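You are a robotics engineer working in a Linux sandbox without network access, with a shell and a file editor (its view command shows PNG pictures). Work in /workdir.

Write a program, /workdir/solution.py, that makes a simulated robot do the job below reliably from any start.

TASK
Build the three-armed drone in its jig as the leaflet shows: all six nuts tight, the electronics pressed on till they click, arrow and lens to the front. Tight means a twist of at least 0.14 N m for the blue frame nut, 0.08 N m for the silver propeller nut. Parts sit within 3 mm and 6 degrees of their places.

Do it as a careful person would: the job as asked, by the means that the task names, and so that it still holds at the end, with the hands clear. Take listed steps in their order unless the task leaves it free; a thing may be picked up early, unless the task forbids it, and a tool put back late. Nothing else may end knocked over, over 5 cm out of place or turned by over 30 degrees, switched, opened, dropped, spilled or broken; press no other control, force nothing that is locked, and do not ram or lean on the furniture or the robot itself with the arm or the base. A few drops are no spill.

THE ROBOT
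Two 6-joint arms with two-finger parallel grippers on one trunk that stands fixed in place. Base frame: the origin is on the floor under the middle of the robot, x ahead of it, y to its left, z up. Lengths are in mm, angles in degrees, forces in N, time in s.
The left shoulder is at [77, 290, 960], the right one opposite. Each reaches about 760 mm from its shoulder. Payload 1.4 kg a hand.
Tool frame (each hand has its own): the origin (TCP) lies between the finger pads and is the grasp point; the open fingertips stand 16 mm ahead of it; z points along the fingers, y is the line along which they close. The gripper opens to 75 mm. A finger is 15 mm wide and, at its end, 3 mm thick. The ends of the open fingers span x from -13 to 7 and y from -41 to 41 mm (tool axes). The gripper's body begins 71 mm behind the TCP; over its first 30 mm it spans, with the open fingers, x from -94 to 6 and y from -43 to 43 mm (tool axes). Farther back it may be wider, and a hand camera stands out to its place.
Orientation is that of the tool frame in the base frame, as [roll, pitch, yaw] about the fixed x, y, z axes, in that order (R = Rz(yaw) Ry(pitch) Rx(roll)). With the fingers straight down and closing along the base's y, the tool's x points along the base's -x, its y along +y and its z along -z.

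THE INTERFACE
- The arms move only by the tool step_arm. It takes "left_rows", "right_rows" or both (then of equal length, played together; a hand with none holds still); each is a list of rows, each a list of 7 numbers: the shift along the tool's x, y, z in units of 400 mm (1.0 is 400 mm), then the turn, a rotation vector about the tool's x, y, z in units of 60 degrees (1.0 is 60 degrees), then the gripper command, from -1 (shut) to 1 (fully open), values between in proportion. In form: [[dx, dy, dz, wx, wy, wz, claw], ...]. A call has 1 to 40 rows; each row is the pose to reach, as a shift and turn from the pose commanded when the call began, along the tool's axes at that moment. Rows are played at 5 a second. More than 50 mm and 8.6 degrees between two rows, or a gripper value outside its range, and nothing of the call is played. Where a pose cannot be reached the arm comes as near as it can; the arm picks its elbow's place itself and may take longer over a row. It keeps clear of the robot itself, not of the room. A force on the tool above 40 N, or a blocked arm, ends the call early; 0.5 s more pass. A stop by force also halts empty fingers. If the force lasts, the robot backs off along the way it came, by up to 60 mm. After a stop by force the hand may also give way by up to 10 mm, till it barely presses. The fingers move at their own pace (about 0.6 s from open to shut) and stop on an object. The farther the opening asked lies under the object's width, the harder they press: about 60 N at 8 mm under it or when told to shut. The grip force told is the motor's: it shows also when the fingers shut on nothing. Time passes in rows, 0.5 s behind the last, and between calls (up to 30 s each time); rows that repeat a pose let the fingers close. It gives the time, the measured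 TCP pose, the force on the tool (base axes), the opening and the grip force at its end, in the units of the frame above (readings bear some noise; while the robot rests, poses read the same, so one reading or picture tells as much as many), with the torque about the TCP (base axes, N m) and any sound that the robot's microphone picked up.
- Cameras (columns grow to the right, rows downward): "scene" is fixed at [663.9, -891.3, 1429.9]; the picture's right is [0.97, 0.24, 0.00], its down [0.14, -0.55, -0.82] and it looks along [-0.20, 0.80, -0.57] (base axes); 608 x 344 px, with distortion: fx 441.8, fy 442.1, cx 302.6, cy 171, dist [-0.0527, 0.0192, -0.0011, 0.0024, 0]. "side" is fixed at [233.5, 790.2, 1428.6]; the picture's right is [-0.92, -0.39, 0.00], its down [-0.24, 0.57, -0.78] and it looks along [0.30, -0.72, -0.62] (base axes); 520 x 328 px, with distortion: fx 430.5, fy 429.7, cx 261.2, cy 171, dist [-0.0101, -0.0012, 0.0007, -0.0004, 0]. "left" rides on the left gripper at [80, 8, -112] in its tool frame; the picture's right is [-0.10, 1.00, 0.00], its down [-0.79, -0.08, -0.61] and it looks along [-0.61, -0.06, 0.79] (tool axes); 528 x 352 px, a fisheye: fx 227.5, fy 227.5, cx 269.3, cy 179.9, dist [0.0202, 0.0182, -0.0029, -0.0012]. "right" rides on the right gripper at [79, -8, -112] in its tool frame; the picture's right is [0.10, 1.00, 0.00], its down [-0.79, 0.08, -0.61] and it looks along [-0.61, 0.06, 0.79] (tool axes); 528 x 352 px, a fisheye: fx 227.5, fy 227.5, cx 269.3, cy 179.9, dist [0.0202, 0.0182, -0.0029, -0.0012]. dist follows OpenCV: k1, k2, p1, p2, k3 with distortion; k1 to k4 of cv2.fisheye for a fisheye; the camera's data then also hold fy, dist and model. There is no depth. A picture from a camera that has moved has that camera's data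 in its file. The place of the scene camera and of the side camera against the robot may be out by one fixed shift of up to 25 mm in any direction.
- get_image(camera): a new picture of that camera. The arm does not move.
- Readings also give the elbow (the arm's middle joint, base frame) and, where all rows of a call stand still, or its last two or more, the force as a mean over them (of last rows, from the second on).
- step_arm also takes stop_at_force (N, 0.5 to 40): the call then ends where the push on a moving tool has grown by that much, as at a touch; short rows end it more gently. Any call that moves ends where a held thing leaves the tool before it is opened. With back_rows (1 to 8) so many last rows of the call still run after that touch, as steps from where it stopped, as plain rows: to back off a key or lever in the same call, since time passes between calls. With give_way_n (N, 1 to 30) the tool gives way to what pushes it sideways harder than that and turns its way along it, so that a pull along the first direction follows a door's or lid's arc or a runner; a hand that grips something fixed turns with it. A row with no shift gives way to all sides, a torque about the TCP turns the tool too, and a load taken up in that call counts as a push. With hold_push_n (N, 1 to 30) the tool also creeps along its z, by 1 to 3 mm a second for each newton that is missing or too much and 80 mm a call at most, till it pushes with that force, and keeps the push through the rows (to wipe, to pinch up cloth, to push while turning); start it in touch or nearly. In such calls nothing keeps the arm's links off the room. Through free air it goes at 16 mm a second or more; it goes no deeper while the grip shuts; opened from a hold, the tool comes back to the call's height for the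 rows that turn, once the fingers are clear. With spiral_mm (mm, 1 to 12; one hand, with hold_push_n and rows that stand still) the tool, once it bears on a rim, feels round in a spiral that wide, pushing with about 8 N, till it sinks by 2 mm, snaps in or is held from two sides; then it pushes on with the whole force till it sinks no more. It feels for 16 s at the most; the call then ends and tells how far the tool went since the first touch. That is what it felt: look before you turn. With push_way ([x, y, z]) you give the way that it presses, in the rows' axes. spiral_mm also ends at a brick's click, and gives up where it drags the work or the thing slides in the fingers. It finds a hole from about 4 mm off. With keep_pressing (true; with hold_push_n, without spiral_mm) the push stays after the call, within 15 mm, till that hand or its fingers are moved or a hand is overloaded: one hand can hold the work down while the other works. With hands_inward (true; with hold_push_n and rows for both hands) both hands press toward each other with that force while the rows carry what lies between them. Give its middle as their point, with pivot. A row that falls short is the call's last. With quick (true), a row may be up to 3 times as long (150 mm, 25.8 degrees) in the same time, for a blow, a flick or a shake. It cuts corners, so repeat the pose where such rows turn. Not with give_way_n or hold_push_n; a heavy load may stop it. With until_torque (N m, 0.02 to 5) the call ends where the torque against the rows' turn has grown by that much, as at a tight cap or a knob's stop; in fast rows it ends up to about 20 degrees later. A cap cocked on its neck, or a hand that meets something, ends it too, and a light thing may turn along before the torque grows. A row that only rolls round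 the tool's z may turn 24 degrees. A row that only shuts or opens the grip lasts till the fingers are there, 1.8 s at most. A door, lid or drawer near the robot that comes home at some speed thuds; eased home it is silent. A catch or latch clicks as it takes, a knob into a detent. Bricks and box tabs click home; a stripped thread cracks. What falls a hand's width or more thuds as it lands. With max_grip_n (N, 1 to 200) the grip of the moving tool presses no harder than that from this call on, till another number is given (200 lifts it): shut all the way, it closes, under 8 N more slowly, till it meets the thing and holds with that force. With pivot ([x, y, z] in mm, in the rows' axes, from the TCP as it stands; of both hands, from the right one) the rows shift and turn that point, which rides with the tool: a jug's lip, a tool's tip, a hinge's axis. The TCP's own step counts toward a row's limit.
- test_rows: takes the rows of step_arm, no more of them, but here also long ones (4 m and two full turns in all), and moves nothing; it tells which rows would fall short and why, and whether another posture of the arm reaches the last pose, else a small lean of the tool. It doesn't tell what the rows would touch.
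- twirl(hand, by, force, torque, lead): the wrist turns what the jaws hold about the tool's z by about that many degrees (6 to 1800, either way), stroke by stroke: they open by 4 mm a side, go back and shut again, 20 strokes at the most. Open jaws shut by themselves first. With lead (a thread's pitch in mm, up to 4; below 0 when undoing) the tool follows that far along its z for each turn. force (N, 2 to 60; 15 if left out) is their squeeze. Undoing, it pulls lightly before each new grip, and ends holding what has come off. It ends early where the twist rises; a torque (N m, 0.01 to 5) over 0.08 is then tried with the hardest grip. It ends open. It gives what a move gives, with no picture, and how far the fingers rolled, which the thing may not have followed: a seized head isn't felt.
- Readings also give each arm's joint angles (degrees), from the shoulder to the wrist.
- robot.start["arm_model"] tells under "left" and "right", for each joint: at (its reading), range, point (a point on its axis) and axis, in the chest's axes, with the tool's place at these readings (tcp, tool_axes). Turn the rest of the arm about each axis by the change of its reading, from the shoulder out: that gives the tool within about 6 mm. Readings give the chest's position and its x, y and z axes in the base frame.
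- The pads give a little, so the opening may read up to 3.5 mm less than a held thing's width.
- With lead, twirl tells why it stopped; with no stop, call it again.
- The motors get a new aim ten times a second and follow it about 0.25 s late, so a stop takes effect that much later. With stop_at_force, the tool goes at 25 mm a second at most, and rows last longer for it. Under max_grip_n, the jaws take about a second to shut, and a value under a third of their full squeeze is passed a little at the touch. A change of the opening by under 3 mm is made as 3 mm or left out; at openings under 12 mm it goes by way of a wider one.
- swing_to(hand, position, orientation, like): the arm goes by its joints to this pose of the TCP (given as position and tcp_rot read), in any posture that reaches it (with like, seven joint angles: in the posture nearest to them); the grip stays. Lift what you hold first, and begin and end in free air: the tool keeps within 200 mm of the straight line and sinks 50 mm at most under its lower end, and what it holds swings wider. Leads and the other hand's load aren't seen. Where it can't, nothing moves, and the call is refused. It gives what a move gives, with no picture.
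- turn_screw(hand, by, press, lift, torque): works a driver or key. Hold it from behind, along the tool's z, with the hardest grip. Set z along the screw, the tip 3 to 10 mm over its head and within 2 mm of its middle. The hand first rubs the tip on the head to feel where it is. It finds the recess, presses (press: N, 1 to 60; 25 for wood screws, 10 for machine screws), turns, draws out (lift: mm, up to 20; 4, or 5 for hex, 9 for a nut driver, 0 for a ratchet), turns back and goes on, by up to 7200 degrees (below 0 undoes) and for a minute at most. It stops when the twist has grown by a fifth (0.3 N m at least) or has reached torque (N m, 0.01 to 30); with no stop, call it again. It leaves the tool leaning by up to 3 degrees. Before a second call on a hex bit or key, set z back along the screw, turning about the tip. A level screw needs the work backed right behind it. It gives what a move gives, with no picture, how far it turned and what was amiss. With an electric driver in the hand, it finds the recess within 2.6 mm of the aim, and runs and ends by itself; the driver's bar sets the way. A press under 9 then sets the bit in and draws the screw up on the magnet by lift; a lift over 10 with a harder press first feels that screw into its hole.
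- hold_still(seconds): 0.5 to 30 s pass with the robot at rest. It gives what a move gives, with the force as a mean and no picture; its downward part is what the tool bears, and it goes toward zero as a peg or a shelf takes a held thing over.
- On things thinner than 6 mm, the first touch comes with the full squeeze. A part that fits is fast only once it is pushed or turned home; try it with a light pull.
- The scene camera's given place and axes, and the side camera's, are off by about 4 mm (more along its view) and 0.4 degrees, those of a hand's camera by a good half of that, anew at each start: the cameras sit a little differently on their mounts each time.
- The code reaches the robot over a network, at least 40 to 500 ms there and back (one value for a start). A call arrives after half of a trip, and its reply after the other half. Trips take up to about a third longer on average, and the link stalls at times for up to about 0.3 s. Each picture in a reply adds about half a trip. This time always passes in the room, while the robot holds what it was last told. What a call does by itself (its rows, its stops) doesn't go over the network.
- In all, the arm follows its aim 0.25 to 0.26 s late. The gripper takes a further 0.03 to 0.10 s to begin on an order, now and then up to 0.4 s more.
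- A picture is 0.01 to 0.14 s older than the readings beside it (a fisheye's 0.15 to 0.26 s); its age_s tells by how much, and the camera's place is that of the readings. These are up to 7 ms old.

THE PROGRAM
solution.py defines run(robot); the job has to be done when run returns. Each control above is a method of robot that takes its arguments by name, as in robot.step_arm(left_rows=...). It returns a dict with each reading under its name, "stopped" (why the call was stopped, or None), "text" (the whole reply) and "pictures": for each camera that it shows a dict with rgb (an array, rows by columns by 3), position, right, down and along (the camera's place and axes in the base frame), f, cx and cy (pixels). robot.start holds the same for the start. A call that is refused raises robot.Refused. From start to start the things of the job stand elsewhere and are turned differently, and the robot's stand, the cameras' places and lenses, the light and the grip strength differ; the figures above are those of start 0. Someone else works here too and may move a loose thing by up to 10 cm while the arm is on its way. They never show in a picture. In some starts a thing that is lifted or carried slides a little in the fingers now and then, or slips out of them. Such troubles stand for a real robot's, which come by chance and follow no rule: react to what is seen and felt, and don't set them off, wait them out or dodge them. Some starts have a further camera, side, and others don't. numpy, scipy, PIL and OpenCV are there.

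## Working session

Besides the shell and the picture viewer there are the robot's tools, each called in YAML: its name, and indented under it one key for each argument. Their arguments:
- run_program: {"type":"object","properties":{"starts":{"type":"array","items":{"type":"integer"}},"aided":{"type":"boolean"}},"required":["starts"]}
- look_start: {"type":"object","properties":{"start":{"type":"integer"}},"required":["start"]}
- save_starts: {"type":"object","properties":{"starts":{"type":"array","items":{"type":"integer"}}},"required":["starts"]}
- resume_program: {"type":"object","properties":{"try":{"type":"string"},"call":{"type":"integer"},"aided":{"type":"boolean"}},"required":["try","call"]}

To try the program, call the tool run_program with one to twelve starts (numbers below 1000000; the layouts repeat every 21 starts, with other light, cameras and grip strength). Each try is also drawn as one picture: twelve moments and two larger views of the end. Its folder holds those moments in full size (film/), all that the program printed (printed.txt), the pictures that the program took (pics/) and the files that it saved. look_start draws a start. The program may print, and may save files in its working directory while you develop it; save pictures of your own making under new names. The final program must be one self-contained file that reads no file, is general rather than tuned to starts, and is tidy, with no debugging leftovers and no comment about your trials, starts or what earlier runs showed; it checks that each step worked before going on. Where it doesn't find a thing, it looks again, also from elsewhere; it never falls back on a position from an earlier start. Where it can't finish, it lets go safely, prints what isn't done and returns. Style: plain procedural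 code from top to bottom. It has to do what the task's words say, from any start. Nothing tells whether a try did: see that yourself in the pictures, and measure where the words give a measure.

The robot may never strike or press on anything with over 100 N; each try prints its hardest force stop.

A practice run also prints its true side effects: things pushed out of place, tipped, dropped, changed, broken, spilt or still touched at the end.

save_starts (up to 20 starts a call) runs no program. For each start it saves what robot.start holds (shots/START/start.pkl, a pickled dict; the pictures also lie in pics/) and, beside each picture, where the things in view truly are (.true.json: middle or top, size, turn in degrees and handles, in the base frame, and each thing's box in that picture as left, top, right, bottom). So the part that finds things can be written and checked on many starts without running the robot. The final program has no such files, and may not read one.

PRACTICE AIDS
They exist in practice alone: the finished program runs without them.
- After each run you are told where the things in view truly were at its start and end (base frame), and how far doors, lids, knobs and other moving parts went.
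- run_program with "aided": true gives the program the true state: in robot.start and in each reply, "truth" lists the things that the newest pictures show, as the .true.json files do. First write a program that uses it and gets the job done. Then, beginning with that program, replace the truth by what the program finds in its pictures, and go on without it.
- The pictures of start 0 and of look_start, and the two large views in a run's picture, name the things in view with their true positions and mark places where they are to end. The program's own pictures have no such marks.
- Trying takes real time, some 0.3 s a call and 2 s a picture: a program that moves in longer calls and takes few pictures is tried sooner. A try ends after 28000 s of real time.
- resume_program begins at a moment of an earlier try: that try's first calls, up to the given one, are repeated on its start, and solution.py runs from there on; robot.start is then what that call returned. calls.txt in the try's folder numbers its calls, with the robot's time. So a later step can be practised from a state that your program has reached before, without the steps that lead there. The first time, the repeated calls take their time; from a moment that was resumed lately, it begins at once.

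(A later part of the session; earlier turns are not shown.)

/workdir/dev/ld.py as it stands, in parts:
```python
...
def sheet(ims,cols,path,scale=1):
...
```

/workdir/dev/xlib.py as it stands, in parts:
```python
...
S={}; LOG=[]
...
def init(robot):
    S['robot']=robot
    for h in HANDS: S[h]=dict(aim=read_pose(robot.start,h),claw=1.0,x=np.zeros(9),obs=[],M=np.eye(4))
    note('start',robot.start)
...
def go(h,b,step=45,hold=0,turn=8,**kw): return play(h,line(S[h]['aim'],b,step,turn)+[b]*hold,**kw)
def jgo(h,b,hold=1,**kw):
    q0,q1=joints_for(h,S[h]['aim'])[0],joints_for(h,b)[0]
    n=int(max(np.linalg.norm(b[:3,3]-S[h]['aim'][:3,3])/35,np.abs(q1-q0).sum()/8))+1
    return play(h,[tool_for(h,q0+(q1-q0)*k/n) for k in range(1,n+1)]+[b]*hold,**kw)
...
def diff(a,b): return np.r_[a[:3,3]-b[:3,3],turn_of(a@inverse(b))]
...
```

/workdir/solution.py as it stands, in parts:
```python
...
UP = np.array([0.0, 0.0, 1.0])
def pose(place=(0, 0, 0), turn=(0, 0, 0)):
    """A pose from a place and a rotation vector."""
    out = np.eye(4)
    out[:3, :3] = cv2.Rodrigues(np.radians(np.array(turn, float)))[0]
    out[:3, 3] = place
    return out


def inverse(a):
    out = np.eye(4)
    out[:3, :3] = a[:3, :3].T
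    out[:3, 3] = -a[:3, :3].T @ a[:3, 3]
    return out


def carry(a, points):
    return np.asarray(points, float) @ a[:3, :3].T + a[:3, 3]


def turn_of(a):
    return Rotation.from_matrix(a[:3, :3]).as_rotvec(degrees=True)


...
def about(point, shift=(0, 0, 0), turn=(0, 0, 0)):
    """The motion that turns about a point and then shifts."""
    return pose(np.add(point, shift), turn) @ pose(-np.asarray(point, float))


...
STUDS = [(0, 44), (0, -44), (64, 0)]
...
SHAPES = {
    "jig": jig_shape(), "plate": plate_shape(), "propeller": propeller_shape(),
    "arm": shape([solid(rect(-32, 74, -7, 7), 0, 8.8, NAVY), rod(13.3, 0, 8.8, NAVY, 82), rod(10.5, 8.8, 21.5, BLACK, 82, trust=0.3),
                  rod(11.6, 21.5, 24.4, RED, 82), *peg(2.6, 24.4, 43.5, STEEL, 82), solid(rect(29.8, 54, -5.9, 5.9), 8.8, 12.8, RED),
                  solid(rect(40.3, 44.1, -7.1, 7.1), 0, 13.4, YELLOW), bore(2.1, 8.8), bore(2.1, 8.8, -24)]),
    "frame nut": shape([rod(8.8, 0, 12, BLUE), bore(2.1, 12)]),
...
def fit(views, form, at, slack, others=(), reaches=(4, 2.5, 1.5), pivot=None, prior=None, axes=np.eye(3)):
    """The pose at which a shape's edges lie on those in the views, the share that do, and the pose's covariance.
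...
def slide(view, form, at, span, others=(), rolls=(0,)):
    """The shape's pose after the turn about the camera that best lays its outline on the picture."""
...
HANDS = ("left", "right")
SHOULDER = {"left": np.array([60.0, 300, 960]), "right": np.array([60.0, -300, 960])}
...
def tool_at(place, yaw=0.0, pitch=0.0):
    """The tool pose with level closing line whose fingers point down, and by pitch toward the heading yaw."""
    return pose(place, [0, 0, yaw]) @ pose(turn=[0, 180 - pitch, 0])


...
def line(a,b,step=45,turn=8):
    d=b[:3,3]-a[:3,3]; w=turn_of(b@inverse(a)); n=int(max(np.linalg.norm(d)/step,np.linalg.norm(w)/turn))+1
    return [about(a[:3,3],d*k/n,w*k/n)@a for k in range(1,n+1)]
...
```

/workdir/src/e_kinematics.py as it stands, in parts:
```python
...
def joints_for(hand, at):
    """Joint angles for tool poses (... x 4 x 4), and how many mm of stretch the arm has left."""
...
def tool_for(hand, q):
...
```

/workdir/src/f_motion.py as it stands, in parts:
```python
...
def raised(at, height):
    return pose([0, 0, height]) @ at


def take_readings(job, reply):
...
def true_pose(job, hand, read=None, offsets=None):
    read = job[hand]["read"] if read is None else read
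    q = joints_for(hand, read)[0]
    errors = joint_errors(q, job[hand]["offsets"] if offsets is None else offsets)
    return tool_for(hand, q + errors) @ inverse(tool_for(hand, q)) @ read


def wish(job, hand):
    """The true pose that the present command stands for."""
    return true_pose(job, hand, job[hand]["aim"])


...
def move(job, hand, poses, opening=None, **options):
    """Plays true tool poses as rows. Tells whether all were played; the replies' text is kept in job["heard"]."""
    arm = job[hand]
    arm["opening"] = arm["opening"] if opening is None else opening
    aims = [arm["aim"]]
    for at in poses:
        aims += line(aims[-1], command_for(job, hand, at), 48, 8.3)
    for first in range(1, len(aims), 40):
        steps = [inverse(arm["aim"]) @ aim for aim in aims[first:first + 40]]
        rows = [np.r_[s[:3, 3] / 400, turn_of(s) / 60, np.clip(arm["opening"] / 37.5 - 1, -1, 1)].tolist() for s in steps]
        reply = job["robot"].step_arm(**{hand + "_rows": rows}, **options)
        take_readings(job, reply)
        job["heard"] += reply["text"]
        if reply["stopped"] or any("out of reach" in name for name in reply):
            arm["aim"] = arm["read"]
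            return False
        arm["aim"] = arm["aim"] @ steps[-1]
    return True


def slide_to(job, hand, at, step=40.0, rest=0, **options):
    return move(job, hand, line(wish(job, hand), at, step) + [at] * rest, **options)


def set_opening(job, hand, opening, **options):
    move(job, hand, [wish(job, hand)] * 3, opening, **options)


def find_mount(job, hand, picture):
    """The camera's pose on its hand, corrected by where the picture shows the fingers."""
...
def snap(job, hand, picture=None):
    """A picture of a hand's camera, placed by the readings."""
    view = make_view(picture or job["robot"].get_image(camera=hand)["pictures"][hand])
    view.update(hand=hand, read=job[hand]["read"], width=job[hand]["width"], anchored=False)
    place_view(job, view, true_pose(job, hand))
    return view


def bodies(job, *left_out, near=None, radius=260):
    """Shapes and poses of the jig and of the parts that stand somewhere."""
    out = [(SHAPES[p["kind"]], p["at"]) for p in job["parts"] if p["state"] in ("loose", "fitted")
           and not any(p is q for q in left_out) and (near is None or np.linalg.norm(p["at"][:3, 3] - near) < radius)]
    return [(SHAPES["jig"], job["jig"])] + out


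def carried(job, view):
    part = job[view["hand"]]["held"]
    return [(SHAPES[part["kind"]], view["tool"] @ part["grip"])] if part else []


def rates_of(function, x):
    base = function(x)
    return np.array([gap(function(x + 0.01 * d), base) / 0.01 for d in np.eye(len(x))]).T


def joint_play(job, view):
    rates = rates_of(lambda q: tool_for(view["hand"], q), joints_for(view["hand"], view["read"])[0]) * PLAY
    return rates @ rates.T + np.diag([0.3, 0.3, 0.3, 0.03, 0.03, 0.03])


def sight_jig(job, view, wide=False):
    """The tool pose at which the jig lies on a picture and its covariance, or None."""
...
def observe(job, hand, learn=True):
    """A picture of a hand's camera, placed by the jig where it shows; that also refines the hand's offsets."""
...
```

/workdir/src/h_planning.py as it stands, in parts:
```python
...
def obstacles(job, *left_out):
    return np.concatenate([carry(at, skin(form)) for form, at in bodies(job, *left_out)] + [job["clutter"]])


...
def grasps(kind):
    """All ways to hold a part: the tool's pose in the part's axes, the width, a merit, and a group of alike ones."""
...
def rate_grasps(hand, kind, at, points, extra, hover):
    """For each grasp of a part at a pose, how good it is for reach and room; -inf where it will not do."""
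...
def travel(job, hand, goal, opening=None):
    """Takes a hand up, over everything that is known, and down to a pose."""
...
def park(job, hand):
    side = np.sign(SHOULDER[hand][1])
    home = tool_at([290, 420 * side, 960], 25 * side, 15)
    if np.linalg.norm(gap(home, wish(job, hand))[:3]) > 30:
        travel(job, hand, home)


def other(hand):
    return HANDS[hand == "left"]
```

```bash
cd /workdir && cat > src/i_handling.py <<'E'

# ---------------------------------------------------------------- taking and putting parts

def goal_of(job, base, place, yaw=0):
    return (job["jig"] if base is None else base["at"]) @ pose(place, [0, 0, yaw])


def pair_grasps(kind, take, put):
    """The best two alike grasps from two ratings: (rating, grasp to take with, grasp to put with)."""
    best = {}
    for side, rating in enumerate((take, put)):
        for k in np.flatnonzero(rating > -np.inf):
            entry = best.setdefault(grasps(kind)[k]["group"], [(-np.inf, 0), (-np.inf, 0)])
            entry[side] = max(entry[side], (rating[k], k))
    rating, a, b = max(((a[0] + b[0] + grasps(kind)[a[1]]["merit"], a[1], b[1]) for a, b in best.values()), default=(-np.inf, 0, 0))
    return rating, grasps(kind)[a], grasps(kind)[b]


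def refit(job, part, views, slack, span=0):
    """Corrects a standing part's pose from views. Tells what share of its edges is where it should be."""
    form, others = SHAPES[part["kind"]], bodies(job, part, near=part["at"][:3, 3]) + carried(job, views[-1])
    start = slide(views[-1], form, part["at"], span, others) if span else part["at"]
    at, share, _ = fit(views, form, start, slack, others, (5, 3, 2, 1.5) if span else (3, 2, 1.5),
                       carry(part["at"], form["middle"].mean(0)), part["at"])
    if share > 0.4:
        part["at"] = at
    return share


def refit_held(job, view, part):
    form, at = SHAPES[part["kind"]], view["tool"] @ part["grip"]
    found, share, _ = fit([view], form, at, [0.5, 0.3, 0.5, 0.5, 1, 0.5], bodies(job, near=at[:3, 3]), (4, 3, 2, 1.5),
                          carry(view["tool"], [1, 0, 11]), axes=view["tool"][:3, :3])
    say("held", gap(inverse(view["tool"]) @ found, part["grip"]), share)  #DBG
    part["grip"] = inverse(view["tool"]) @ found
    return share


def descend(job, hand, at, height=16.0, **options):
    """Comes down slowly onto a pose from above, so that the joints' friction always acts the same way."""
    top = raised(at, height)
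    return move(job, hand, line(wish(job, hand), top, 12) + [top] + line(top, at, 2.5) + [at], **options)


def take(job, hand, part, grasp):
    kind, width, arm = part["kind"], grasp["width"], job[hand]
    park(job, other(hand))
    travel(job, hand, raised(part["at"] @ grasp["tool"], 40), min(width + 14, 75))
    views = [observe(job, hand)]
    say("take", kind, hand, grasp["group"], refit(job, part, views, [6, 6, 1.5, 1, 1, 5], 14), gap(part["at"], np.eye(4)))  #DBG
    trim = pose([0, 0, -3])
    for height in (14, 0, 0, 0):
        goal = raised(part["at"] @ grasp["tool"], height)
        descend(job, hand, trim @ goal)
        views = [views[0], observe(job, hand)]
        share = refit(job, part, views[1:], [2, 2, 0.7, 0.5, 0.5, 2])
        miss = gap(raised(part["at"] @ grasp["tool"], height), views[1]["tool"])
        say("  miss", miss, share, views[1]["anchored"])  #DBG
        if height == 0 and np.abs(miss[:3]).max() < 1.3:
            break
        trim = pose(gap(wish(job, hand), views[1]["tool"])[:3])
    seen = inverse(views[1]["tool"]) @ part["at"] @ grasp["tool"]
    set_opening(job, hand, 0, max_grip_n=200)
    part.update(state="held", grip=pose(seen[:3, 3] * [1, 0, 1], turn_of(seen) * [0, 1, 0]) @ inverse(grasp["tool"]))
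    arm["held"] = part
    say("  width", arm["width"])  #DBG
    slide_to(job, hand, raised(wish(job, hand), 25), 5)
    return True


def misfit(job, hand, part, seat):
    """Shift and turn that would bring the held part to its seat, as the hand's camera shows both."""
    view = observe(job, hand)
    if seat["base"] is not None:
        say("base", refit(job, seat["base"], [view], [0.5, 0.5, 0.3, 0.3, 0.3, 0.5]), gap(inverse(job["jig"]) @ seat["base"]["at"], np.eye(4)))  #DBG
    refit_held(job, view, part)
    at = view["tool"] @ part["grip"]
    miss = gap(goal_of(job, seat["base"], seat["place"], seat["yaw"]), at)
    if SYMMETRY.get(part["kind"], 1) > 2:
        miss[3:] = np.degrees(np.cross(at[:3, 2], goal_of(job, seat["base"], seat["place"])[:3, 2]))
    say("  misfit", miss, view["anchored"])  #DBG
    return miss, at[:3, 3]


def line_up(job, hand, part, seat, height):
    """Holds the part at a height right over its seat. Gives the height that it has."""
    travel(job, hand, raised(goal_of(job, seat["base"], seat["place"], seat["yaw"]) @ inverse(part["grip"]), height + 18))
    descend(job, hand, raised(wish(job, hand), -18), 18)
    for attempt in range(5):
        miss, place = misfit(job, hand, part, seat)
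        if attempt == 4 or (np.hypot(*miss[:2]) < 0.6 + 0.15 * attempt and np.abs(miss[3:]).max() < 1 and abs(miss[2] + height) < 3):
            return -miss[2]
        descend(job, hand, about(place, miss[:3] + height * UP, miss[3:]) @ wish(job, hand))


def circling(at, radii):
    return [pose([r * np.cos(k), r * np.sin(k), 0]) @ at for k, r in enumerate(radii)]


def let_go(job, hand, part, state):
    arm = job[hand]
    part.update(state=state, at=true_pose(job, hand) @ part["grip"])
    set_opening(job, hand, min(arm["width"] + 8, 75))
    arm["held"] = None
    slide_to(job, hand, raised(true_pose(job, hand), 35), 5)
E
cat > dev/xlib2.py <<'E'

import pickle, time, json
np.set_printoptions(suppress=True,precision=2,linewidth=200)
def say(*a): print(*[round(float(x),2) if isinstance(x,(float,np.floating)) else x for x in a],flush=True)
NAMES={'motor arm':('arm',0,(31.65,0,22)),'orange propeller':('propeller',0,(0,0,4)),'upper frame plate':('plate',90,(-7,0,18)),'blue frame nut':('frame nut',0,(0,0,6)),'silver propeller nut':('propeller nut',0,(0,0,9.4)),'flight controller':('controller',90,(0,0,7)),'flight battery':('battery',90,(0,0,9)),'nose camera':('camera',90,(-4.7,0,10.3))}
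def truth_parts(truth):
    out=[]
    for t in truth:
        if t['name'] not in NAMES: continue
        k,dy,c=NAMES[t['name']]; out.append(dict(kind=k,state='loose',at=pose(t['centre'],[0,0,t['yaw']+dy])@pose(-np.array(c))))
    return out
def dev_start(robot,jig,extra):
    job=dict(robot=robot,heard='',jig=jig,clutter=np.zeros((0,3)),parts=truth_parts(robot.start['truth'])+[dict(kind=k,state='loose',at=a) for k,a in extra])
    for h in HANDS: job[h]=dict(opening=75.,held=None,offsets=OFFSETS.astype(float),doubt=np.diag(OFFSETS_SPREAD**2))
    take_readings(job,robot.start)
    for h in HANDS:
        job[h]['aim']=job[h]['read']; job[h]['mount']=find_mount(job,h,robot.start['pictures'][h])
    for h in HANDS:
        park(job,other(h)); s=np.sign(SHOULDER[h][1])
        for T in (tool_at([450,70*s,880],-20*s,20),tool_at([420,150*s,870],70*s,0),tool_at([470,90*s,870],-90*s,-10),tool_at([600,20*s,880],-25*s,42)):
            travel(job,h,T); v=snap(job,h); r=sight_jig(job,v,True)
            if r:
                a=job[h]; rates=rates_of(lambda x:true_pose(job,h,offsets=x),a['offsets']); g=a['doubt']@rates.T@np.linalg.inv(rates@a['doubt']@rates.T+r[1]+joint_play(job,v))
                say(h,gap(r[0],v['tool'])); a.update(offsets=a['offsets']+g@gap(r[0],v['tool']),doubt=a['doubt']-g@rates@a['doubt'])
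    return job
def dump(job,name):
    pickle.dump({k:v for k,v in job.items() if k not in('robot','views')},open(name+'.pkl','wb')); say('DUMP',name,'t',job['robot'].get_image(camera='scene').get('t'))
def restore(robot,path):
    job=pickle.load(open(path,'rb')); job['robot']=robot; return job
def of(job,kind,state='loose'): return [p for p in job['parts'] if p['kind']==kind and p['state']==state]
def plan(job,part,seat):
    pts=obstacles(job,part); goal=goal_of(job,seat['base'],seat['place'],seat['yaw']); c=[]
    for h in HANDS: c.append((h,*pair_grasps(part['kind'],rate_grasps(h,part['kind'],part['at'],pts,14,25),rate_grasps(h,part['kind'],goal,pts,8,35))))
    return max(c,key=lambda c:c[1])
def fetch(job,parts,seat):
    (h,rating,a,b),part=max(((plan(job,p,seat),p) for p in parts),key=lambda c:c[0][1]); say('PLAN',part['kind'],h,rating,a['group'])
    assert rating>-1e9
    take(job,h,part,a); part['grip']=part['grip']@a['tool']@inverse(b['tool']); return h,part
def state(job,h,tag): say(tag,'lag',gap(job[h]['read'],job[h]['aim']),'F',job[h]['force'],'T',job[h]['torque'],'w',job[h]['width'])
def heard(job):
    l=[x for x in job['heard'].split('\n') if x and not x.startswith(('left','right','chest','t:'))]; job['heard']=''
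    if l: say('HEARD',l)
def insert(job,h,part,seat,entry,push=8):
    height=line_up(job,h,part,seat,entry+5); top=wish(job,h); z0=true_pose(job,h)[2,3]-height
    H=lambda:true_pose(job,h)[2,3]-z0
    slide_to(job,h,raised(top,entry-height-5),2,1); say('touch',H(),job[h]['force'])
    for r in (2,3,4,5):
        if H()<entry-2.5: break
        at=wish(job,h); move(job,h,circling(at,[r/2,r,r,r,r,r,r,r,r/2,0])); say('circle',r,H(),job[h]['force'])
    slide_to(job,h,raised(top,-height-push),2.5,1); say('down',H(),job[h]['force'])
    for r in (2,3):
        at=wish(job,h); move(job,h,circling(at,[r/2,r,r,r,r,r,r,r,r/2,0])); say('circle',r,H(),job[h]['force'])
    misfit(job,h,part,seat); heard(job); return H
E
cat > dev/x5.py <<'E'
def run(robot):
    job=dev_start(robot,pose([476,26,742]),[('receiver',pose([687.9,138.6,742])),('GPS',pose([687.1,-40.7,742])),('antenna',pose([594.4,-56.3,742]))])
    dump(job,'cal')
    for (x,y),yaw in zip(STUDS,(90,-90,0)):
        seat=dict(base=None,place=(x,y,30),yaw=yaw)
        try: h,part=fetch(job,of(job,'arm'),seat)
        except AssertionError: continue
        insert(job,h,part,seat,25.5,5); let_go(job,h,part,'fitted')
        say(refit(job,part,[observe(job,h)],[2,2,2,2,2,2]),gap(part['at'],goal_of(job,None,seat['place'],yaw)))
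        dump(job,'arm%d'%yaw)
E
cat > mk.sh <<'E'
#!/bin/bash
cd /workdir; cat src/[a-i]*.py dev/xlib2.py "$@" > solution.py
E
./mk.sh dev/x5.py; python - <<'E'
exec(open('/workdir/dev/ld.py').read()); exec(open('/workdir/dev/xlib2.py').read())
for s in range(20):
    t=json.load(open(glob.glob(f'shots/{s}/pics/*scene.true.json')[0]))['things']
    if s in (8,18,17): continue
    job=dict(jig=pose([476,24,742]),clutter=np.zeros((0,3)),parts=truth_parts(t))
    if s>3: break
    for (x,y),yaw in zip(STUDS,(90,-90,0)):
        t0=time.time(); print(s,yaw,[(c[0],round(float(c[1]),1),c[2]['group']) for c in (plan(job,p,dict(base=None,place=(x,y,30),yaw=yaw)) for p in of(job,'arm'))],round(time.time()-t0,1))
E
```

```text
0 90 [('left', -inf, (4, 75, 54, 7.5)), ('right', -6.6, (1, 0, 38, 4.5)), ('right', -7.4, (1, 0, 38, 4.5))] 18.8
0 -90 [('right', 2.7, (1, 180, 10, 4.5)), ('right', 2.7, (1, 180, 10, 4.5)), ('right', 2.7, (1, 180, 10, 4.5))] 14.8
0 0 [('left', -1.1, (0, 0, 46, 2.5)), ('left', 1.0, (1, 0, 54, 4.5)), ('right', -2.5, (4, 30, 46, 7.5))] 10.1
1 90 [('left', -3.6, (4, 330, 54, 7.5)), ('left', -inf, (4, 75, 54, 7.5)), ('right', -3.0, (1, 0, 38, 4.5))] 14.3
1 -90 [('right', 2.7, (1, 180, 10, 4.5)), ('right', 2.7, (1, 180, 10, 4.5)), ('right', 2.7, (1, 180, 10, 4.5))] 14.6
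1 0 [('left', 1.0, (1, 0, 50, 4.5)), ('left', 0.3, (1, 0, 54, 4.5)), ('right', -1.7, (4, 30, 46, 7.5))] 10.3
2 90 [('left', -3.2, (4, 330, 50, 7.5)), ('right', -9.5, (1, 0, 34, 4.5)), ('right', 0.2, (1, 0, 42, 4.5))] 14.3
2 -90 [('right', 2.7, (1, 180, 10, 4.5)), ('right', 2.7, (1, 180, 10, 4.5)), ('right', 1.4, (1, 180, 10, 4.5))] 14.5
2 0 [('left', 1.0, (1, 0, 38, 4.5)), ('left', 1.0, (1, 0, 50, 4.5)), ('right', -0.0, (1, 0, 42, 4.5))] 10.2
3 90 [('left', -12.9, (4, 345, 46, 7.5)), ('right', -4.1, (1, 0, 38, 4.5)), ('right', -7.4, (1, 0, 38, 4.5))] 14.4
3 -90 [('right', 2.7, (1, 180, 10, 4.5)), ('right', 2.7, (1, 180, 10, 4.5)), ('right', 2.7, (1, 180, 10, 4.5))] 14.7
3 0 [('left', 1.0, (1, 0, 50, 4.5)), ('left', -0.9, (0, 0, 50, 2.5)), ('right', -1.7, (4, 30, 46, 7.5))] 10.4
```

```bash
cd /workdir && ls src dev && ./mk.sh dev/x5.py && wc -l solution.py
```

```text
dev:
P.json
P1.json
ba.pkl
ba.py
e1.py
e2.py
e3.py
fba.py
geo.py
kcal.py
kin.py
layouts.py
ld.py
lib0.py
lib1.py
pm.py
pnp0.py
view.py
x1.py
x2.py
x3.py
x4.py
x5.py
xlib.py
xlib2.py

src:
a_base.py
b_solids.py
c_models.py
d_vision.py
e_kinematics.py
f_motion.py
h_planning.py
i_handling.py
897 solution.py
```

run_program:
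  starts: [0]
  aided: true

```text
start 0: the program crashed; ended at 153 s after 66 calls; force stops 0; side effects: tc arm0 is still touched; picture: runs/010_start0/film.png
truly, at the start (base frame, mm): motor arm middle [349.0, -254.0, 764.0], turned -105.0 degrees; orange propeller middle [556.0, -216.0, 746.0], turned 111.0 degrees; motor arm middle [423.0, -230.0, 764.0], turned -88.0 degrees; orange propeller middle [608.0, -314.0, 746.0], turned -2.0 degrees; motor arm middle [469.0, -222.0, 764.0], turned -90.0 degrees; orange propeller middle [489.0, -362.0, 744.0], turned -12.0 degrees; upper frame plate middle [711.0, 297.0, 760.0], turned -105.0 degrees; blue frame nut middle [425.0, 155.0, 748.0], turned -6.0 degrees; blue frame nut middle [338.0, 118.0, 748.0], turned -95.0 degrees; blue frame nut middle [363.0, 173.0, 748.0], turned -94.0 degrees; silver propeller nut middle [536.0, -98.0, 751.0], turned -99.0 degrees; silver propeller nut middle [568.0, -138.0, 751.0], turned 36.0 degrees; silver propeller nut middle [678.0, 97.0, 751.0], turned 160.0 degrees; flight controller middle [410.0, 349.0, 749.0], turned 18.0 degrees; flight battery middle [443.0, 225.0, 751.0], turned -77.0 degrees; nose camera middle [348.0, -105.0, 752.0], turned 141.0 degrees
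truly, at the end (base frame, mm): motor arm middle [348.0, -252.0, 828.0], turned -100.0 degrees; orange propeller middle [556.0, -216.0, 746.0], turned 111.0 degrees; motor arm middle [481.0, 102.0, 795.0], turned 95.0 degrees; orange propeller middle [608.0, -314.0, 746.0], turned -2.0 degrees; motor arm middle [469.0, -222.0, 764.0], turned -90.0 degrees; orange propeller middle [489.0, -362.0, 744.0], turned -12.0 degrees; upper frame plate middle [711.0, 297.0, 760.0], turned -105.0 degrees; blue frame nut middle [425.0, 155.0, 748.0], turned -6.0 degrees; blue frame nut middle [338.0, 118.0, 748.0], turned -95.0 degrees; blue frame nut middle [363.0, 173.0, 748.0], turned -94.0 degrees; silver propeller nut middle [536.0, -98.0, 751.0], turned -99.0 degrees; silver propeller nut middle [568.0, -138.0, 751.0], turned 36.0 degrees; silver propeller nut middle [678.0, 97.0, 751.0], turned 160.0 degrees; flight controller middle [410.0, 349.0, 749.0], turned 18.0 degrees; flight battery middle [443.0, 225.0, 751.0], turned -77.0 degrees; nose camera middle [348.0, -105.0, 752.0], turned 141.0 degrees
e
  miss [ 2.15  0.06 -0.41 -0.5  -1.41  0.12] 0.64 False
  miss [-0.7  -0.03  0.06  0.18 -0.91  0.34] 0.68 False
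  width 12.9
held [ 0.25  0.62 -0.37 -0.58  0.41  0.6 ] 0.63
  misfit [ -1.07   4.4  -31.58   0.94  -0.85   0.52] True
held [ 0.11  0.11 -0.19 -0.78  0.31  0.49] 0.68
  misfit [  0.98  -0.28 -29.38   0.61  -0.84  -0.32] True
held [-0.03  0.16  0.22 -0.65  0.    0.56] 0.69
  misfit [  2.08  -0.73 -27.55   0.26  -1.26  -0.11] True
held [ 0.21 -0.13 -0.71 -0.26  0.27 -0.2 ] 0.66
  misfit [ -0.8   -1.25 -37.04  -0.51   0.08  -0.49] True
held [-0.09  0.03  0.09  0.03 -0.14  0.06] 0.7
  misfit [ -0.9    0.17 -31.77  -0.21   0.29  -0.11] True
touch 23.33 [1.1 0.6 2.4]
circle 2 22.69 [0.2 1.3 2.1]
down 1.72 [ 1.1 -0.6 -0.2]
circle 2 1.13 [0.8 1.1 0.6]
circle 3 1.22 [0.  0.6 2.7]
held [-0.42  0.17  0.08 -0.31 -0.36  0.66] 0.64
  misfit [-9.81 -6.22 -1.   -2.06  1.09  0.12] True
0.2 [ 9.12  6.18  0.82  2.02 -1.23 -0.32]
DUMP arm90 t None
PLAN arm right 2.63 (1, 180, 10, 4.5)
take arm right (1, 180, 10, 4.5) 0.71 [ 358.41 -224.97  741.08   -0.83    0.12 -104.97]
  miss [-1.36 -0.91  1.38  0.02  0.22 -0.17] 0.7 False
  miss [ 1.87  0.41  0.43  0.13 -0.13 -0.11] 0.6 False
  miss [-2.08  0.61  0.59  0.04 -0.46 -0.25] 0.64 False
  miss [ 1.29 -0.13 -1.39  0.19  0.69 -0.14] 0.61 False
  width 12.5
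Traceback (most recent call last):
  File "solution.py", line 893, in run
    try: h,part=fetch(job,of(job,'arm'),seat)
                ~~~~~^^^^^^^^^^^^^^^^^^^^^^^^
  File "solution.py", line 872, in fetch
    take(job,h,part,a); part['grip']=part['grip']@a['tool']@inverse(b['tool']); return h,part
    ~~~~^^^^^^^^^^^^^^
  File "solution.py", line 796, in take
    slide_to(job, hand, raised(wish(job, hand), 25), 5)
    ~~~~~~~~^^^^^^^^^^^^^^^^^^^^^^^^^^^^^^^^^^^^^^^^^^^
  File "solution.py", line 511, in slide_to
    return move(job, hand, line(wish(job, hand), at, step) + [at] * rest, **options)
  File "solution.py", line 500, in move
    reply = job["robot"].step_arm(**{hand + "_rows": rows}, **options)
Refused: row 1 steps farther than a row can; nothing moved
```

```bash
cd /workdir && python - <<'E'
s=open('src/f_motion.py').read()
s=s.replace('arm["aim"] = arm["aim"] @ steps[-1]','arm["aim"] = aims[first + len(steps) - 1]')
open('src/f_motion.py','w').write(s)
E
head -14 runs/010_start0/printed.txt; ls runs/010_start0/pics | tail -22 | tr '\n' ' '; python - <<'E'
exec(open('/workdir/dev/ld.py').read())
fs=sorted(glob.glob('/workdir/runs/010_start0/pics/*right.png'))
print(len(fs))
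sheet([cv2.imread(f)[:260,60:470,::-1] for f in fs[-13:-4]],3,'/tmp/a.png',1.25)
E
```

```text
left [ 1.76  0.9   4.48  2.81 -2.2  -0.68]
left [-0.63 -1.29 -0.06 -0.41 -0.05 -0.24]
left [2.08 0.37 0.56 0.28 0.02 0.3 ]
left [-0.43 -1.8  -0.17  0.53 -0.17 -0.28]
right [-0.1   1.87  4.45  0.22 -1.36 -0.84]
right [ 0.73  0.35 -0.42 -0.06  0.02 -0.05]
right [ 0.19  1.44  1.48 -0.99 -0.34 -0.49]
right [ 0.06  0.26 -1.35 -0.53  0.06  0.47]
DUMP cal t None
PLAN arm right -6.78 (1, 0, 38, 4.5)
take arm right (1, 0, 38, 4.5) 0.73 [ 424.3  -199.03  742.17    1.31   -2.42  -88.18]
  miss [ 0.48  0.11  0.81 -0.51 -1.22  0.02] 0.74 False
  miss [-1.81 -0.96 -0.27 -0.34 -0.89 -0.11] 0.7 False
  miss [ 2.15  0.06 -0.41 -0.5  -1.41  0.12] 0.64 False
049_right.json 049_right.png 052_right.json 052_right.png 054_right.json 054_right.png 062_right.json 062_right.png 065_right.json 065_right.png 066_scene.json 066_scene.png 070_right.json 070_right.png 073_right.json 073_right.png 075_right.json 075_right.png 077_right.json 077_right.png 080_right.json 080_right.png 22
```

View /tmp/a.png

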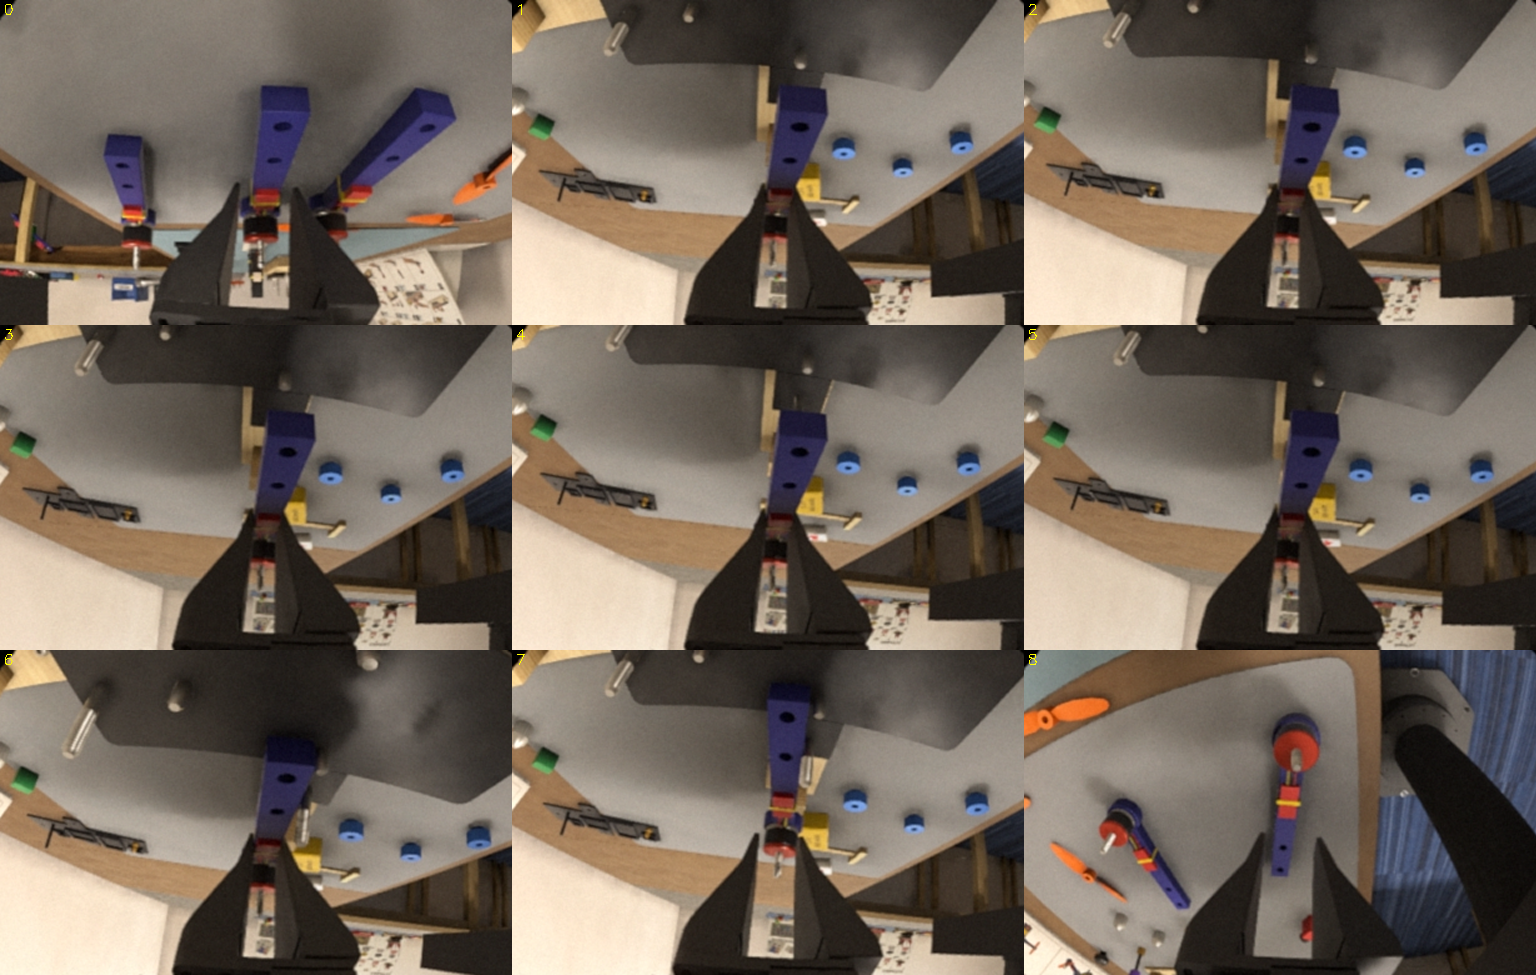

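```bash
cd /workdir && cp runs/010_start0/cal.pkl dev/cal0.pkl && cat > dev/x6.py <<'E'
def run(robot):
    job=dev_start(robot,pose([476,26,742]),[]); h='right'; rng=np.random.default_rng(1)
    for B in (tool_at([474,-40,835],-90,0),tool_at([540,10,835],20,22)):
        travel(job,h,raised(B,20))
        def path(T,off,H=16,step=2.5):
            n=int(H/step); P=[]
            for k in range(n+1):
                a=raised(T,H*(1-k/n)); q=joints_for(h,a)[0]; P.append(tool_for(h,q+np.array(off)*max(0,1-k/(0.6*n))))
            return [P[0]]+P+[P[-1]]
        def shaken(T):
            q=joints_for(h,raised(T,16))[0]
            return [tool_for(h,q+np.array([.7,0,-.5,.5,.5,.5])*(-1)**k*(1-k/10)) for k in range(10)]+path(T,[0]*6)
        for name,fn in (('plain',lambda T:path(T,[0]*6)),('j1',lambda T:path(T,[.7,0,0,0,.5,.7])),('j13',lambda T:path(T,[.7,.5,-1,.5,.5,.7],20)),('shake',shaken)):
            E=[];D=[]
            for k in range(8):
                T=pose(rng.normal(0,1.5,3))@B; move(job,h,fn(T)); a=observe(job,h,False)['tool']; E.append(gap(a,T))
                move(job,h,line(T,raised(T,-6),2)+[raised(T,-6)]); D.append(gap(observe(job,h,False)['tool'],a)[:3])
            say(name.ljust(6),np.mean(E,0)[:3],np.std(E,0),'drift',np.mean(D,0),np.std(D,0))
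E
./mk.sh dev/x6.py
```

```text
(no output)
```

run_program:
  starts: [0]
  aided: true

```text
start 0: the program ran to its end; ended at 356 s after 276 calls; force stops 0; side effects: none; picture: runs/011_start0/film.png
truly, at the start (base frame, mm): motor arm middle [349.0, -254.0, 764.0], turned -105.0 degrees; orange propeller middle [556.0, -216.0, 746.0], turned 111.0 degrees; motor arm middle [423.0, -230.0, 764.0], turned -88.0 degrees; orange propeller middle [608.0, -314.0, 746.0], turned -2.0 degrees; motor arm middle [469.0, -222.0, 764.0], turned -90.0 degrees; orange propeller middle [489.0, -362.0, 744.0], turned -12.0 degrees; upper frame plate middle [711.0, 297.0, 760.0], turned -105.0 degrees; blue frame nut middle [425.0, 155.0, 748.0], turned -6.0 degrees; blue frame nut middle [338.0, 118.0, 748.0], turned -95.0 degrees; blue frame nut middle [363.0, 173.0, 748.0], turned -94.0 degrees; silver propeller nut middle [536.0, -98.0, 751.0], turned -99.0 degrees; silver propeller nut middle [568.0, -138.0, 751.0], turned 36.0 degrees; silver propeller nut middle [678.0, 97.0, 751.0], turned 160.0 degrees; flight controller middle [410.0, 349.0, 749.0], turned 18.0 degrees; flight battery middle [443.0, 225.0, 751.0], turned -77.0 degrees; nose camera middle [348.0, -105.0, 752.0], turned 141.0 degrees
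truly, at the end (base frame, mm): motor arm middle [349.0, -254.0, 764.0], turned -105.0 degrees; orange propeller middle [556.0, -216.0, 746.0], turned 111.0 degrees; motor arm middle [423.0, -230.0, 764.0], turned -88.0 degrees; orange propeller middle [608.0, -314.0, 746.0], turned -2.0 degrees; motor arm middle [469.0, -222.0, 764.0], turned -90.0 degrees; orange propeller middle [489.0, -362.0, 744.0], turned -12.0 degrees; upper frame plate middle [711.0, 297.0, 760.0], turned -105.0 degrees; blue frame nut middle [425.0, 155.0, 748.0], turned -6.0 degrees; blue frame nut middle [338.0, 118.0, 748.0], turned -95.0 degrees; blue frame nut middle [363.0, 173.0, 748.0], turned -94.0 degrees; silver propeller nut middle [536.0, -98.0, 751.0], turned -99.0 degrees; silver propeller nut middle [568.0, -138.0, 751.0], turned 36.0 degrees; silver propeller nut middle [678.0, 97.0, 751.0], turned 160.0 degrees; flight controller middle [410.0, 349.0, 749.0], turned 18.0 degrees; flight battery middle [443.0, 225.0, 751.0], turned -77.0 degrees; nose camera middle [348.0, -105.0, 752.0], turned 141.0 degrees
left [ 2.05  1.48  4.09  2.77 -2.15 -0.69]
left [-0.24 -1.12 -0.15 -0.29 -0.32 -0.07]
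left [ 2.03 -2.11  0.71  0.6  -0.08  0.12]
left [-0.25 -1.88  0.59  0.55 -0.21 -0.26]
right [-0.39  1.96  4.53  0.21 -1.43 -0.79]
right [ 0.94 -0.42 -0.4   0.11  0.05 -0.01]
right [ 0.07  1.5   1.37 -1.09 -0.44 -0.51]
right [-0.18 -0.17 -1.41 -0.24  0.21  0.42]
plain  [-0.39 -1.19  2.15] [0.69 1.1  1.76 0.09 0.21 0.03] drift [ 0.13  0.1  -5.78] [0.73 0.52 2.04]
j1     [-1.56  0.87  2.73] [0.64 0.68 0.84 0.07 0.14 0.11] drift [ 0.31  0.07 -5.93] [0.77 0.41 1.43]
j13    [-2.09  1.58  2.14] [0.53 0.44 0.57 0.08 0.09 0.05] drift [ 0.27 -0.15 -5.21] [0.73 0.36 1.12]
shake  [-0.89  0.74  2.63] [0.51 0.42 0.87 0.08 0.1  0.06] drift [-0.17 -0.23 -5.72] [0.66 0.2  1.05]
plain  [-0.14  1.69  3.86] [1.13 1.55 2.17 0.15 0.26 0.14] drift [ -1.89  -1.26 -12.53] [2.55 1.73 5.35]
j1     [-1.77  2.62  0.44] [1.54 1.33 3.35 0.26 0.39 0.12] drift [-0.65 -0.8  -8.15] [1.91 1.22 4.24]
j13    [-2.14  2.82  1.15] [1.57 0.98 3.25 0.22 0.39 0.11] drift [-0.44 -0.84 -9.47] [2.31 1.48 5.38]
shake  [-1.95  0.8   3.46] [2.28 1.24 3.2  0.27 0.37 0.22] drift [-0.72 -0.64 -9.12] [1.83 1.16 3.98]
```

```bash
cd /workdir && cat > dev/x7.py <<'E'
def run(robot):
    init(robot); h='right'
    B=tool_at([540,10,870],20,22); jgo(h,raised(B,0) if 0 else B)
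    def rep(tag):
        qc=joints_for(h,S[h]['aim'])[0]; qr=joints_for(h,S[h]['read'])[0]; print(tag,S[h]['aim'][2,3].round(1),diff(S[h]['read'],S[h]['aim'])[:3],(qr-qc)[:4],S[h]['r'][h+'_ft_force'])
    print(joints_for(h,B))
    for k in range(14): go(h,pose([0,0,-2])@S[h]['aim']); rep('2mm')
    for step in (1,2.5,5,10):
        for k in range(3):
            go(h,B,hold=1); go(h,pose([0,0,-30])@B,step=step); rep('step %s'%step)
            go(h,pose([0,0,-36])@B,step=step); rep('   more')
    print(S['last']['text'][-700:])
E
cat src/[a-e]*.py dev/xlib.py dev/x7.py > solution.py
```

```text
(no output)
```

run_program:
  starts: [0]
  aided: true

```text
start 0: the program ran to its end; ended at 58 s after 51 calls; force stops 0; side effects: none; picture: runs/012_start0/film.png
truly, at the start (base frame, mm): motor arm middle [349.0, -254.0, 764.0], turned -105.0 degrees; orange propeller middle [556.0, -216.0, 746.0], turned 111.0 degrees; motor arm middle [423.0, -230.0, 764.0], turned -88.0 degrees; orange propeller middle [608.0, -314.0, 746.0], turned -2.0 degrees; motor arm middle [469.0, -222.0, 764.0], turned -90.0 degrees; orange propeller middle [489.0, -362.0, 744.0], turned -12.0 degrees; upper frame plate middle [711.0, 297.0, 760.0], turned -105.0 degrees; blue frame nut middle [425.0, 155.0, 748.0], turned -6.0 degrees; blue frame nut middle [338.0, 118.0, 748.0], turned -95.0 degrees; blue frame nut middle [363.0, 173.0, 748.0], turned -94.0 degrees; silver propeller nut middle [536.0, -98.0, 751.0], turned -99.0 degrees; silver propeller nut middle [568.0, -138.0, 751.0], turned 36.0 degrees; silver propeller nut middle [678.0, 97.0, 751.0], turned 160.0 degrees; flight controller middle [410.0, 349.0, 749.0], turned 18.0 degrees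; flight battery middle [443.0, 225.0, 751.0], turned -77.0 degrees; nose camera middle [348.0, -105.0, 752.0], turned 141.0 degrees
truly, at the end (base frame, mm): motor arm middle [349.0, -254.0, 764.0], turned -105.0 degrees; orange propeller middle [556.0, -216.0, 746.0], turned 111.0 degrees; motor arm middle [423.0, -230.0, 764.0], turned -88.0 degrees; orange propeller middle [608.0, -314.0, 746.0], turned -2.0 degrees; motor arm middle [469.0, -222.0, 764.0], turned -90.0 degrees; orange propeller middle [489.0, -362.0, 744.0], turned -12.0 degrees; upper frame plate middle [711.0, 297.0, 760.0], turned -105.0 degrees; blue frame nut middle [425.0, 155.0, 748.0], turned -6.0 degrees; blue frame nut middle [338.0, 118.0, 748.0], turned -95.0 degrees; blue frame nut middle [363.0, 173.0, 748.0], turned -94.0 degrees; silver propeller nut middle [536.0, -98.0, 751.0], turned -99.0 degrees; silver propeller nut middle [568.0, -138.0, 751.0], turned 36.0 degrees; silver propeller nut middle [678.0, 97.0, 751.0], turned 160.0 degrees; flight controller middle [410.0, 349.0, 749.0], turned 18.0 degrees; flight battery middle [443.0, 225.0, 751.0], turned -77.0 degrees; nose camera middle [348.0, -105.0, 752.0], turned 141.0 degrees
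17  0.64 -0.13  0.66] [-3.3, -1.9, -0.1]
step 1 840.0 [-0.7  0.8  6.1] [ 0.15 -1.71  2.13 -1.  ] [0.3, 0.0, 0.6]
   more 834.0 [-2.9  0.6  3.4] [ 0.25  0.23 -1.32  1.43] [0.7, -0.6, -0.7]
step 1 840.0 [1.5 1.6 8.6] [ 0.03 -2.07  2.42 -1.6 ] [-0.6, 0.2, 0.2]
   more 834.0 [-0.2  0.6  6.4] [ 0.06  1.05 -3.57  2.21] [0.6, 0.8, 0.0]
step 1 840.0 [-3.2 -1.9 -5.1] [ 0.02 -0.9   2.81 -1.08] [-0.8, 0.7, 0.0]
   more 834.0 [-2.  -0.2  1.4] [ 0.1  -2.95  5.63 -2.68] [2.0, 1.1, 0.0]
step 2.5 840.0 [-1.  -1.9  2.8] [-0.12 -3.81  7.08 -3.48] [-0.4, -0.1, -0.1]
   more 834.0 [ 1.1 -0.1  5. ] [-0.09 -1.35  1.68 -0.87] [-1.6, -1.0, 0.5]
step 2.5 840.0 [-1.6 -2.2 -1.7] [-0.06 -1.89  4.13 -1.9 ] [1.5, 2.7, 0.2]
   more 834.0 [0.4 0.3 3.1] [ 0.05 -0.22 -0.21  0.16] [-0.9, 0.2, 0.4]
step 2.5 840.0 [-0.3 -0.2  3.6] [ 0.03 -1.27  1.77 -0.89] [-1.2, 0.0, 0.2]
   more 834.0 [-4.1 -3.1 -6.6] [-0.01 -1.66  4.65 -1.74] [1.6, 1.4, -1.5]
step 5 840.0 [1.1 0.4 3.6] [-0.08 -3.11  5.61 -3.36] [-0.4, -1.1, -0.4]
   more 834.0 [3.1 2.9 4.7] [ 0.07  1.33 -3.57  1.1 ] [0.8, -0.1, -0.4]
step 5 840.0 [-2.7 -3.3 -1.5] [-0.15 -1.44  3.09 -0.95] [0.9, 1.1, -1.0]
   more 834.0 [-2.5 -2.6 -1.3] [-0.11 -0.78  1.73 -0.16] [2.0, 1.0, -0.1]
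step 5 840.0 [ 3.6  0.8 10.5] [-0.13 -1.69  1.29 -1.25] [-0.4, 0.1, 0.5]
   more 834.0 [2.2 0.4 6. ] [-0.13  0.15 -1.55  0.65] [-0.6, 0.0, 0.0]
step 10 840.0 [-3.2 -2.4 -6.2] [-0.01 -0.89  3.03 -1.2 ] [-0.4, 0.5, -1.6]
   more 834.0 [-3.3 -1.7 -5.2] [ 0.04 -2.03  5.15 -2.31] [2.2, 0.3, 0.4]
step 10 840.0 [-1.   0.5  4.6] [ 0.1  -3.07  5.22 -2.66] [-1.4, -1.4, 1.1]
   more 834.0 [-1.3 -1.1  1.5] [-0.02 -0.17 -0.05  0.53] [0.5, -0.2, -0.2]
step 10 840.0 [2.  0.9 4.7] [-0.02 -0.92  0.93 -1.03] [-0.3, -0.4, 0.2]
   more 834.0 [1.9 1.1 6.9] [-0.01  0.1  -1.64  0.71] [0.1, 0.2, -0.8]
tcp_rot: [179.7, 0.4, 180.0]
left_ft_force: [-0.3, -0.7, -0.6]
left_wrist_torque: [-0.04, 0.0, 0.0]
left_gripper_width: 74.9
left_grasp_force: 0.0
left_joint angles: [29.0, 12.8, 0.0, 82.9, 84.1, 90.4, 29.1]
left_elbow: [128.8, 262.0, 1216.8]
right_position: [541.9, 11.1, 840.9]
right_tcp_rot: [179.8, 22.8, -160.0]
right_ft_force: [0.1, 0.2, -0.8]
right_wrist_torque: [-0.01, -0.02, 0.0]
right_gripper_width: 74.9
right_grasp_force: 0.0
right_joint angles: [33.3, 76.2, 0.0, 14.6, 67.0, 95.0, 12.4]
right_elbow: [291.0, -148.0, 1023.1]
right joints allow a turn about the tool's z of: [100.0, -130.0]
chest position: [0.0, 0.1, 960.0]
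chest axes: [[1.0, 0.0, 0.0], [0.0, 1.0, 0.0], [0.0, 0.0, 1.0]]
```

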